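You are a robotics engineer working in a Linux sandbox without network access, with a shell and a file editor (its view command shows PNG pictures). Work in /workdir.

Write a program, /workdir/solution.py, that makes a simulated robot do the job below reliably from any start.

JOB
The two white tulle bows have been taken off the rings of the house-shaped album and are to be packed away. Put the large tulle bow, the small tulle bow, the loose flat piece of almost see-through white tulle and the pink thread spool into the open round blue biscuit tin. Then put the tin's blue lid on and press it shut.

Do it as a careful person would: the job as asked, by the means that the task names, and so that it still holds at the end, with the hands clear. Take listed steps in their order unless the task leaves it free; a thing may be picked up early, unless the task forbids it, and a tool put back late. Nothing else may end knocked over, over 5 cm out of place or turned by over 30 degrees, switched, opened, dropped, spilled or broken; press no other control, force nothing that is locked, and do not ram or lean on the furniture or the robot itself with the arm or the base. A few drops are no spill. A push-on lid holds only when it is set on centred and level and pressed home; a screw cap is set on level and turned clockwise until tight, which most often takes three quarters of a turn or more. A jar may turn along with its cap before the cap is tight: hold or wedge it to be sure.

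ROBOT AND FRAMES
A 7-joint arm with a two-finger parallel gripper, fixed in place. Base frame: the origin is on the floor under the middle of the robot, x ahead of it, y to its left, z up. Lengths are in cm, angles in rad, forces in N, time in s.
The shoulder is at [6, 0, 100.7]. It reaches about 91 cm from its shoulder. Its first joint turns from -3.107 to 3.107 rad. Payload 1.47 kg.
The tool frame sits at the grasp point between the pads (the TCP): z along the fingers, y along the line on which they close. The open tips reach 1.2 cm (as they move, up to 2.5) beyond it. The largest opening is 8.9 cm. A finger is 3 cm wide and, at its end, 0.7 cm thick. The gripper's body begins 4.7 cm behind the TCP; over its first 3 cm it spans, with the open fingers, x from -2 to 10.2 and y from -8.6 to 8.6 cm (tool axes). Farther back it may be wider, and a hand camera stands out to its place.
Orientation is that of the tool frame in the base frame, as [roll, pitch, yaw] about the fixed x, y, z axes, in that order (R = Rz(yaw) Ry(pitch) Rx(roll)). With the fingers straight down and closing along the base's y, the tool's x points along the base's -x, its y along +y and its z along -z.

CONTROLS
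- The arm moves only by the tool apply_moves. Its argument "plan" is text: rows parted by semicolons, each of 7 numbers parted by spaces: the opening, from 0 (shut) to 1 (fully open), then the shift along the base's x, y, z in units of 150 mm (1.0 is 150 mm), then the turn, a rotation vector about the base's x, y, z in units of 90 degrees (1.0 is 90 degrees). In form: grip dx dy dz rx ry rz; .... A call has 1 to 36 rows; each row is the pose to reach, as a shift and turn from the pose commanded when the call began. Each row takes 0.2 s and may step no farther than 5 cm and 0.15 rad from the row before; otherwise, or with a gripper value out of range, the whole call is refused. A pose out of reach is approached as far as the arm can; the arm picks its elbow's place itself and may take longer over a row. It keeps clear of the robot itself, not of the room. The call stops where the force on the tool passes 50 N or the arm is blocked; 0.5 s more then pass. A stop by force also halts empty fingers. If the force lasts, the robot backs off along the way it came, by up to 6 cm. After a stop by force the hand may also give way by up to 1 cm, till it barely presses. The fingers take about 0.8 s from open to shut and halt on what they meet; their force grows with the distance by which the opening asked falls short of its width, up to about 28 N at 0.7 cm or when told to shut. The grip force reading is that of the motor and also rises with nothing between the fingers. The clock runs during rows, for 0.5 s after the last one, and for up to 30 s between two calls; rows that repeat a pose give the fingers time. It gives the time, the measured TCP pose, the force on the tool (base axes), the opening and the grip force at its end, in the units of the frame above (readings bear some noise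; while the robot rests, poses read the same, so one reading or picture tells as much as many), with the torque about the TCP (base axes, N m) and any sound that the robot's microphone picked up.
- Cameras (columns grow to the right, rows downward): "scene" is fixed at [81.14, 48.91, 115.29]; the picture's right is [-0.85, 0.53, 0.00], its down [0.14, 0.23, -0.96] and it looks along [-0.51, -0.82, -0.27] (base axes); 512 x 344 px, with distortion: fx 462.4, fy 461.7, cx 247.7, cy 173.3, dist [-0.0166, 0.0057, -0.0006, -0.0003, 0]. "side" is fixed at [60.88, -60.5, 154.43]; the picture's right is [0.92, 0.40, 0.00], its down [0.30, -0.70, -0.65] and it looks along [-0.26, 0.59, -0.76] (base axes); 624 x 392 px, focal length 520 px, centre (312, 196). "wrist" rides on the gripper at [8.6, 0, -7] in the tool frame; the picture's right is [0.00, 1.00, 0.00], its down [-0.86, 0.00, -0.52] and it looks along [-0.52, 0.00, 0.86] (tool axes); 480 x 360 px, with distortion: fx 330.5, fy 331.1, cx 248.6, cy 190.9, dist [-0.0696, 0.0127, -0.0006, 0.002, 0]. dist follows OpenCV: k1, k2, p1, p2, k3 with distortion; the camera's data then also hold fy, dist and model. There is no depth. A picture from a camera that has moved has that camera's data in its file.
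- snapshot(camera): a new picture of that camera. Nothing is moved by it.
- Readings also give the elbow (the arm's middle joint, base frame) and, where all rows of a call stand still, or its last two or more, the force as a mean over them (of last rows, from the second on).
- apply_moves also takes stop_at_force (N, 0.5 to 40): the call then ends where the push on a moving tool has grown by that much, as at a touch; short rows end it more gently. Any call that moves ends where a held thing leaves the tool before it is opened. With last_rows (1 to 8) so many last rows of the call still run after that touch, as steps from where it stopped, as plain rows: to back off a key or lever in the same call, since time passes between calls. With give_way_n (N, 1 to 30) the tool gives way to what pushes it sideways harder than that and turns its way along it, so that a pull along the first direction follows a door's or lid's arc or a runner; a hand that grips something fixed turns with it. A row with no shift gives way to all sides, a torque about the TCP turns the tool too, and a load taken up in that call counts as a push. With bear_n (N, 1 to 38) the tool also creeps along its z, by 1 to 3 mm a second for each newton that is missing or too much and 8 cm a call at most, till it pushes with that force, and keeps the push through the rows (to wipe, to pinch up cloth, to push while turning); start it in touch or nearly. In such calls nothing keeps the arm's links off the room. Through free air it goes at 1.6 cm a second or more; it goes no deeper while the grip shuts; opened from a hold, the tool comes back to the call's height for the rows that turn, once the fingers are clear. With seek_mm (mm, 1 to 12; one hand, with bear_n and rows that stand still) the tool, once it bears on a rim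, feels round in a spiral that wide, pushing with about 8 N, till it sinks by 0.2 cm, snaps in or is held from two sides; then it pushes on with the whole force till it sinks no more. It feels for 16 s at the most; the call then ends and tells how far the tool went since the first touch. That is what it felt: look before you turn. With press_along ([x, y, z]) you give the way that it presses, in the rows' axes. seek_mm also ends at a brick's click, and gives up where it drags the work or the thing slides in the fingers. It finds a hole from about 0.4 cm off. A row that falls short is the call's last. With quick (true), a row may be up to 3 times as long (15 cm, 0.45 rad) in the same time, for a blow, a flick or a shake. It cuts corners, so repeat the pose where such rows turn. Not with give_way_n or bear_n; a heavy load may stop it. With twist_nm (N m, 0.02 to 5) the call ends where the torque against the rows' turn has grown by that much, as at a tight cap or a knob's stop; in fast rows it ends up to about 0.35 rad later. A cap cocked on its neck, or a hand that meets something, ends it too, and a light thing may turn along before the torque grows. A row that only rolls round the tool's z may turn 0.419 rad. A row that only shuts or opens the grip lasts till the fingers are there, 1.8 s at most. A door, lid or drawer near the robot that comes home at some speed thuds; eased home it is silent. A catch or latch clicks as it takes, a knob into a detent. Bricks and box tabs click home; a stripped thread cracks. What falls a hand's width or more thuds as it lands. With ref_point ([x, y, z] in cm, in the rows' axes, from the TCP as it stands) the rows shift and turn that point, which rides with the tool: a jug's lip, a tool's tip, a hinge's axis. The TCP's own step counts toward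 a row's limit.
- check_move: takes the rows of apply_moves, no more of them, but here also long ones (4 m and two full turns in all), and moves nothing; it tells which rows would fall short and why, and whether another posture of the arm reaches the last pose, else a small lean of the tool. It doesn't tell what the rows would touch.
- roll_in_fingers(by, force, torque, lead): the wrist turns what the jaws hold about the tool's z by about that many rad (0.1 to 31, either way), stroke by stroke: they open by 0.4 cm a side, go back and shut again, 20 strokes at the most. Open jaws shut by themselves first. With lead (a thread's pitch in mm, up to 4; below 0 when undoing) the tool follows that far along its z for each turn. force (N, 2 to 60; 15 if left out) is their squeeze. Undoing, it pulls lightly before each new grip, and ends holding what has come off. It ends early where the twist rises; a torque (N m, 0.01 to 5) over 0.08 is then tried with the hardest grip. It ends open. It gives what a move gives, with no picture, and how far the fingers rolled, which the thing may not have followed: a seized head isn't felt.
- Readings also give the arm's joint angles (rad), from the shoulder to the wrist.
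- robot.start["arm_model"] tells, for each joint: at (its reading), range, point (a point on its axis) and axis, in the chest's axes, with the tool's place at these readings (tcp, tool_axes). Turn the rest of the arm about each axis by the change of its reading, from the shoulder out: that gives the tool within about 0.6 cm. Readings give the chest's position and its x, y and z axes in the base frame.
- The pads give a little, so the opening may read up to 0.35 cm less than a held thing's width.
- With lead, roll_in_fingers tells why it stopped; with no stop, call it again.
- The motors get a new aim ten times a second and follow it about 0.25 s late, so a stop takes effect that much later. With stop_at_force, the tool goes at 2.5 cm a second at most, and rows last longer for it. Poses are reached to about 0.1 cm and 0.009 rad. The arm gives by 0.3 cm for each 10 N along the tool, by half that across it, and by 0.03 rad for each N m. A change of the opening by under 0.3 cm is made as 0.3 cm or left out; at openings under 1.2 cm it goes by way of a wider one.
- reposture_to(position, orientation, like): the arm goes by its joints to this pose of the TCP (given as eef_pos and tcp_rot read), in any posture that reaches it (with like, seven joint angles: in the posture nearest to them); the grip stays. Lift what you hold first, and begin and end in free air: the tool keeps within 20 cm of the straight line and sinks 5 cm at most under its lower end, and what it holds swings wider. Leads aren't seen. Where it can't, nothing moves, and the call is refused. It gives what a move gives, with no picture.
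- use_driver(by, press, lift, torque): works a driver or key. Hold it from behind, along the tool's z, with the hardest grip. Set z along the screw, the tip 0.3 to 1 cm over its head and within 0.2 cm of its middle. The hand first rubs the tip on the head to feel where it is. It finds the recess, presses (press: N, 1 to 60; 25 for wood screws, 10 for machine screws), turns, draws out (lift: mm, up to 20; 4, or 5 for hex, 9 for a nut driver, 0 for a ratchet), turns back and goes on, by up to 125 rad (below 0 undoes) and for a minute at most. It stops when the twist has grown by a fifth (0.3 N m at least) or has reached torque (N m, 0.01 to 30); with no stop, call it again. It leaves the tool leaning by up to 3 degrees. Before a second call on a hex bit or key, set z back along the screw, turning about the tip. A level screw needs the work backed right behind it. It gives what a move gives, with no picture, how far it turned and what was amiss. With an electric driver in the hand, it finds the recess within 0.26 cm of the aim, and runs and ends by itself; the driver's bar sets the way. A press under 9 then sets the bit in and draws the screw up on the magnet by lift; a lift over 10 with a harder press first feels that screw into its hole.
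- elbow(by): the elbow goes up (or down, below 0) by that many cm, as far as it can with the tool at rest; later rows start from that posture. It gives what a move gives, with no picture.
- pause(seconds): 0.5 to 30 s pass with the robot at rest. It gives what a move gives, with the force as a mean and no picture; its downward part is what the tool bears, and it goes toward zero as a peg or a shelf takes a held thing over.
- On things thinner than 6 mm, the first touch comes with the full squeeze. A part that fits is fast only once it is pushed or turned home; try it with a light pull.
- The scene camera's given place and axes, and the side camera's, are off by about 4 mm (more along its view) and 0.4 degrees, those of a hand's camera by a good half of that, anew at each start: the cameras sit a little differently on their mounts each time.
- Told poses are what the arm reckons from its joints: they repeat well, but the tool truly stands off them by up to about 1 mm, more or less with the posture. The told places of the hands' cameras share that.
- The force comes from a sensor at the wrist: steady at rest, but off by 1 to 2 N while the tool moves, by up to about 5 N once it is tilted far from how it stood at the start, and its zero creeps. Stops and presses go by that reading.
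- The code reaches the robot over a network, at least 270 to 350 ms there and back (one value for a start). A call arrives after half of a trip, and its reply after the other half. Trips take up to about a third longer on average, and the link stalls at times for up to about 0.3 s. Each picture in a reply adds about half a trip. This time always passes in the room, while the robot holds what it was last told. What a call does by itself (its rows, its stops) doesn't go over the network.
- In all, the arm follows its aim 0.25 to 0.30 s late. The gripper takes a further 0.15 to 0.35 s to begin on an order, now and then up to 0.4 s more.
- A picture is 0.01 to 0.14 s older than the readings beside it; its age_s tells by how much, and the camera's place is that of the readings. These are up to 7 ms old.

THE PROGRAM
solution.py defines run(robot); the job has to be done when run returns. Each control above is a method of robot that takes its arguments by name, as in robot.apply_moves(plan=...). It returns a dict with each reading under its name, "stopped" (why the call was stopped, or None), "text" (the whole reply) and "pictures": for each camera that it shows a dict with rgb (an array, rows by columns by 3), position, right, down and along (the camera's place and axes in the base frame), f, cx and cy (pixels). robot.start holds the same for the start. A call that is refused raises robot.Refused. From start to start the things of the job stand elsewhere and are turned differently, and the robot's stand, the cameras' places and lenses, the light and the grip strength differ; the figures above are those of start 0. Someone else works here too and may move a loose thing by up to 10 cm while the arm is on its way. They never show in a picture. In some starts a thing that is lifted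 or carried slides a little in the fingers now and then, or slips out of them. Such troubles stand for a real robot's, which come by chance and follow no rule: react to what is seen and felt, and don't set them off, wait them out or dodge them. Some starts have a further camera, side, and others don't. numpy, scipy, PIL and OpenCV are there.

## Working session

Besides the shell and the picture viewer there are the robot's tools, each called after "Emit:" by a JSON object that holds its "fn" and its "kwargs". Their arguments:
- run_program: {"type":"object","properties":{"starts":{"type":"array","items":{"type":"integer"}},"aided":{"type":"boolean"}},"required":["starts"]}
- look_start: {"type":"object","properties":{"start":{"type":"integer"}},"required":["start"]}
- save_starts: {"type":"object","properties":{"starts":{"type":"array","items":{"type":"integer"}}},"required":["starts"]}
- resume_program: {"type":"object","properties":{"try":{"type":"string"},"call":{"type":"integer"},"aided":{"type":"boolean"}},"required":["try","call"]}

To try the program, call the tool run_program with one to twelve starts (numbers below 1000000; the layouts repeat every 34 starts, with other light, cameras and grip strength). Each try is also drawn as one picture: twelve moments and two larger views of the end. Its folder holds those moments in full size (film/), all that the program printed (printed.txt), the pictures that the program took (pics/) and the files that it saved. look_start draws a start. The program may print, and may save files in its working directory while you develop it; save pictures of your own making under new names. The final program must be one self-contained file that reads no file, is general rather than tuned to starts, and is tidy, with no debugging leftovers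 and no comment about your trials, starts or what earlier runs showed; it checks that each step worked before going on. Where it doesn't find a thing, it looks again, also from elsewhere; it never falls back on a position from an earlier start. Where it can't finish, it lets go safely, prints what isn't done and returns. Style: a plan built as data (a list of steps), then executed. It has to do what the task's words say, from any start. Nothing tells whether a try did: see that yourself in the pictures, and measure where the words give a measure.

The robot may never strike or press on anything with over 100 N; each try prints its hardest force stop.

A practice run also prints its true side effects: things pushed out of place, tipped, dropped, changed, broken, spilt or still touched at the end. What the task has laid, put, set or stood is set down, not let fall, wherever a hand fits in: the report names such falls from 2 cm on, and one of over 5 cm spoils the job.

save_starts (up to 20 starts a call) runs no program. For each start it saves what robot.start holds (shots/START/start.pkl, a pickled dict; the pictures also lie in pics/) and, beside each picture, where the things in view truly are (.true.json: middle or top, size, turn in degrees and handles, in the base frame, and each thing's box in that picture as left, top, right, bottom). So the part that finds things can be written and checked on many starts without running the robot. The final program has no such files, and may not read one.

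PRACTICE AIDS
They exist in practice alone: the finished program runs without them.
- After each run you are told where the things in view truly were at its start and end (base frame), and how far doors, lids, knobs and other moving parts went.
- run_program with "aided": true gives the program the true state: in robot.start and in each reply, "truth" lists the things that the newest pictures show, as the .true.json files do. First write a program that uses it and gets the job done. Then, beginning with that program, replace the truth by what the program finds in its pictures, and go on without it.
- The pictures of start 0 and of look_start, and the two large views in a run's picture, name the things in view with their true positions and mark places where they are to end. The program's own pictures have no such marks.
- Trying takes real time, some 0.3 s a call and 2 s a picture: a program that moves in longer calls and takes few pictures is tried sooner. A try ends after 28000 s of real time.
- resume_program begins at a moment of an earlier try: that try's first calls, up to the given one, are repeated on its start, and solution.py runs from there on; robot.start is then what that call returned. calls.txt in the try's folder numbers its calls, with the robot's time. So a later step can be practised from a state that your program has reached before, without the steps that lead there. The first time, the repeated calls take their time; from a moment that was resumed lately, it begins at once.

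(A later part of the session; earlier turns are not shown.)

View /workdir/runs/025_start400/film.png

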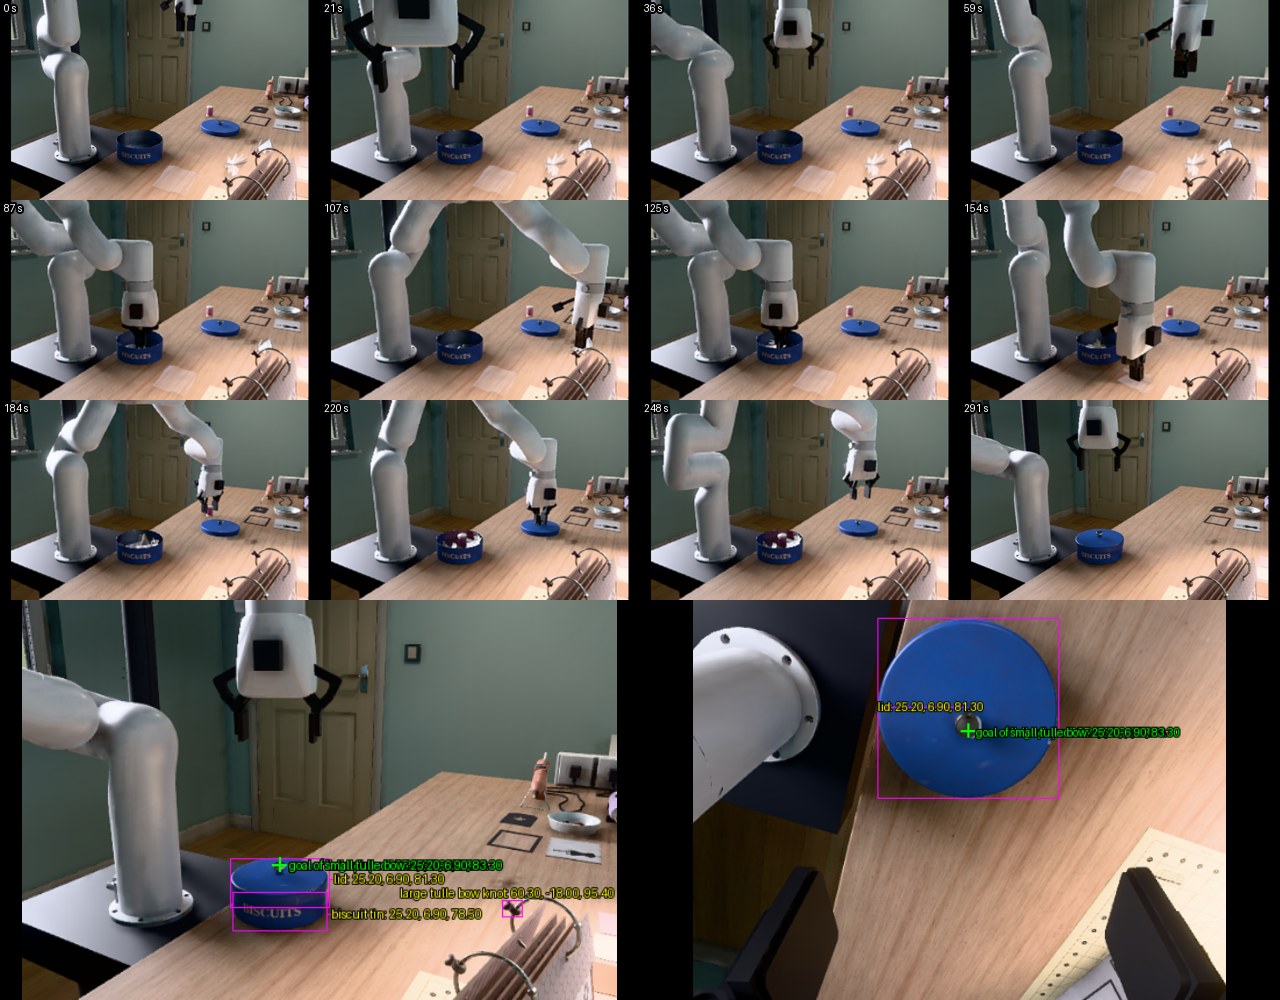

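View /workdir/dev/ends.png

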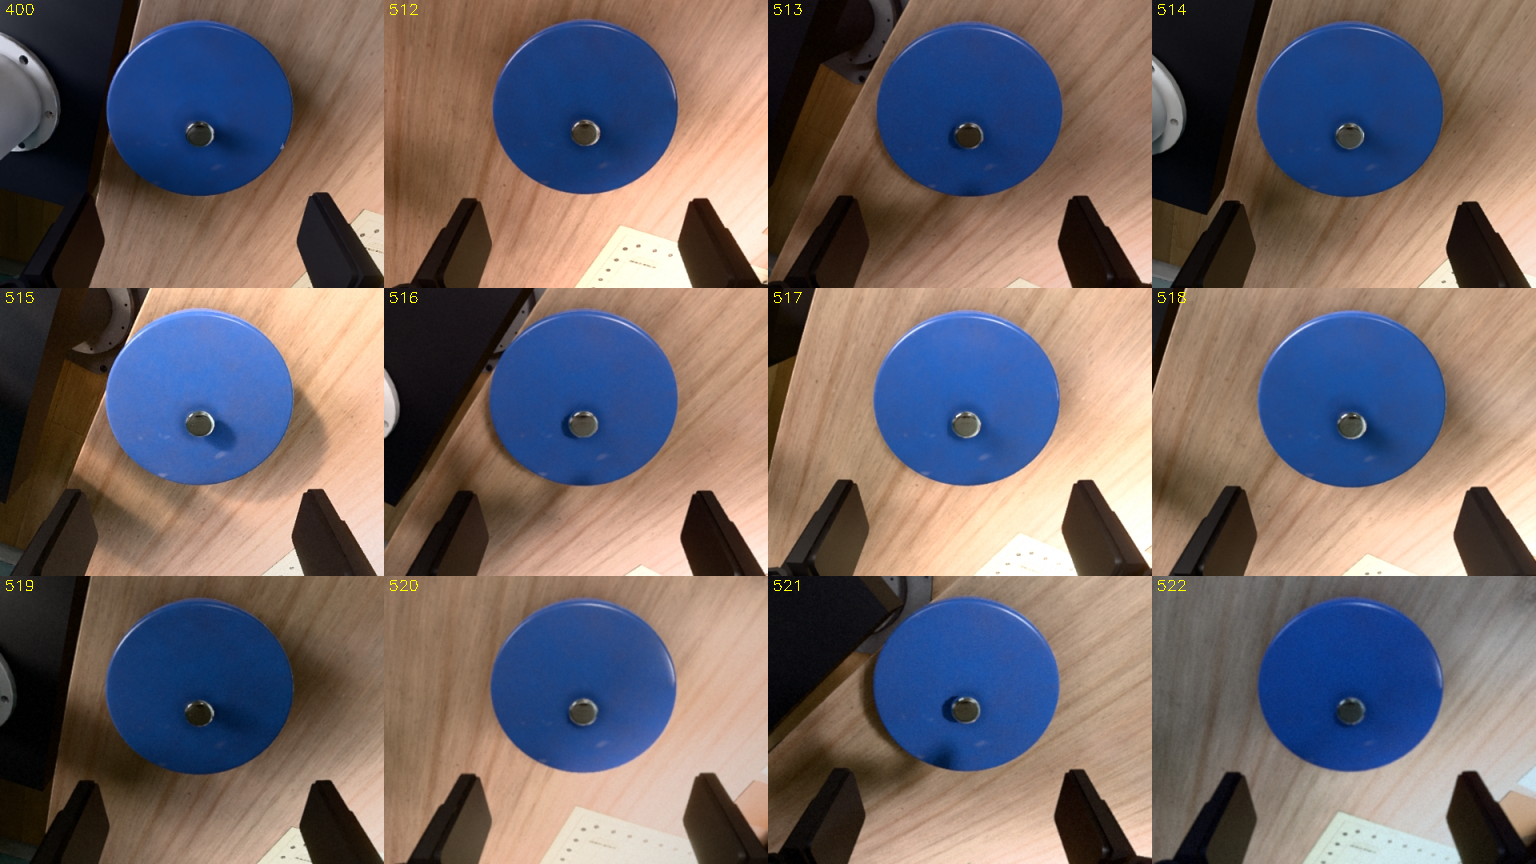

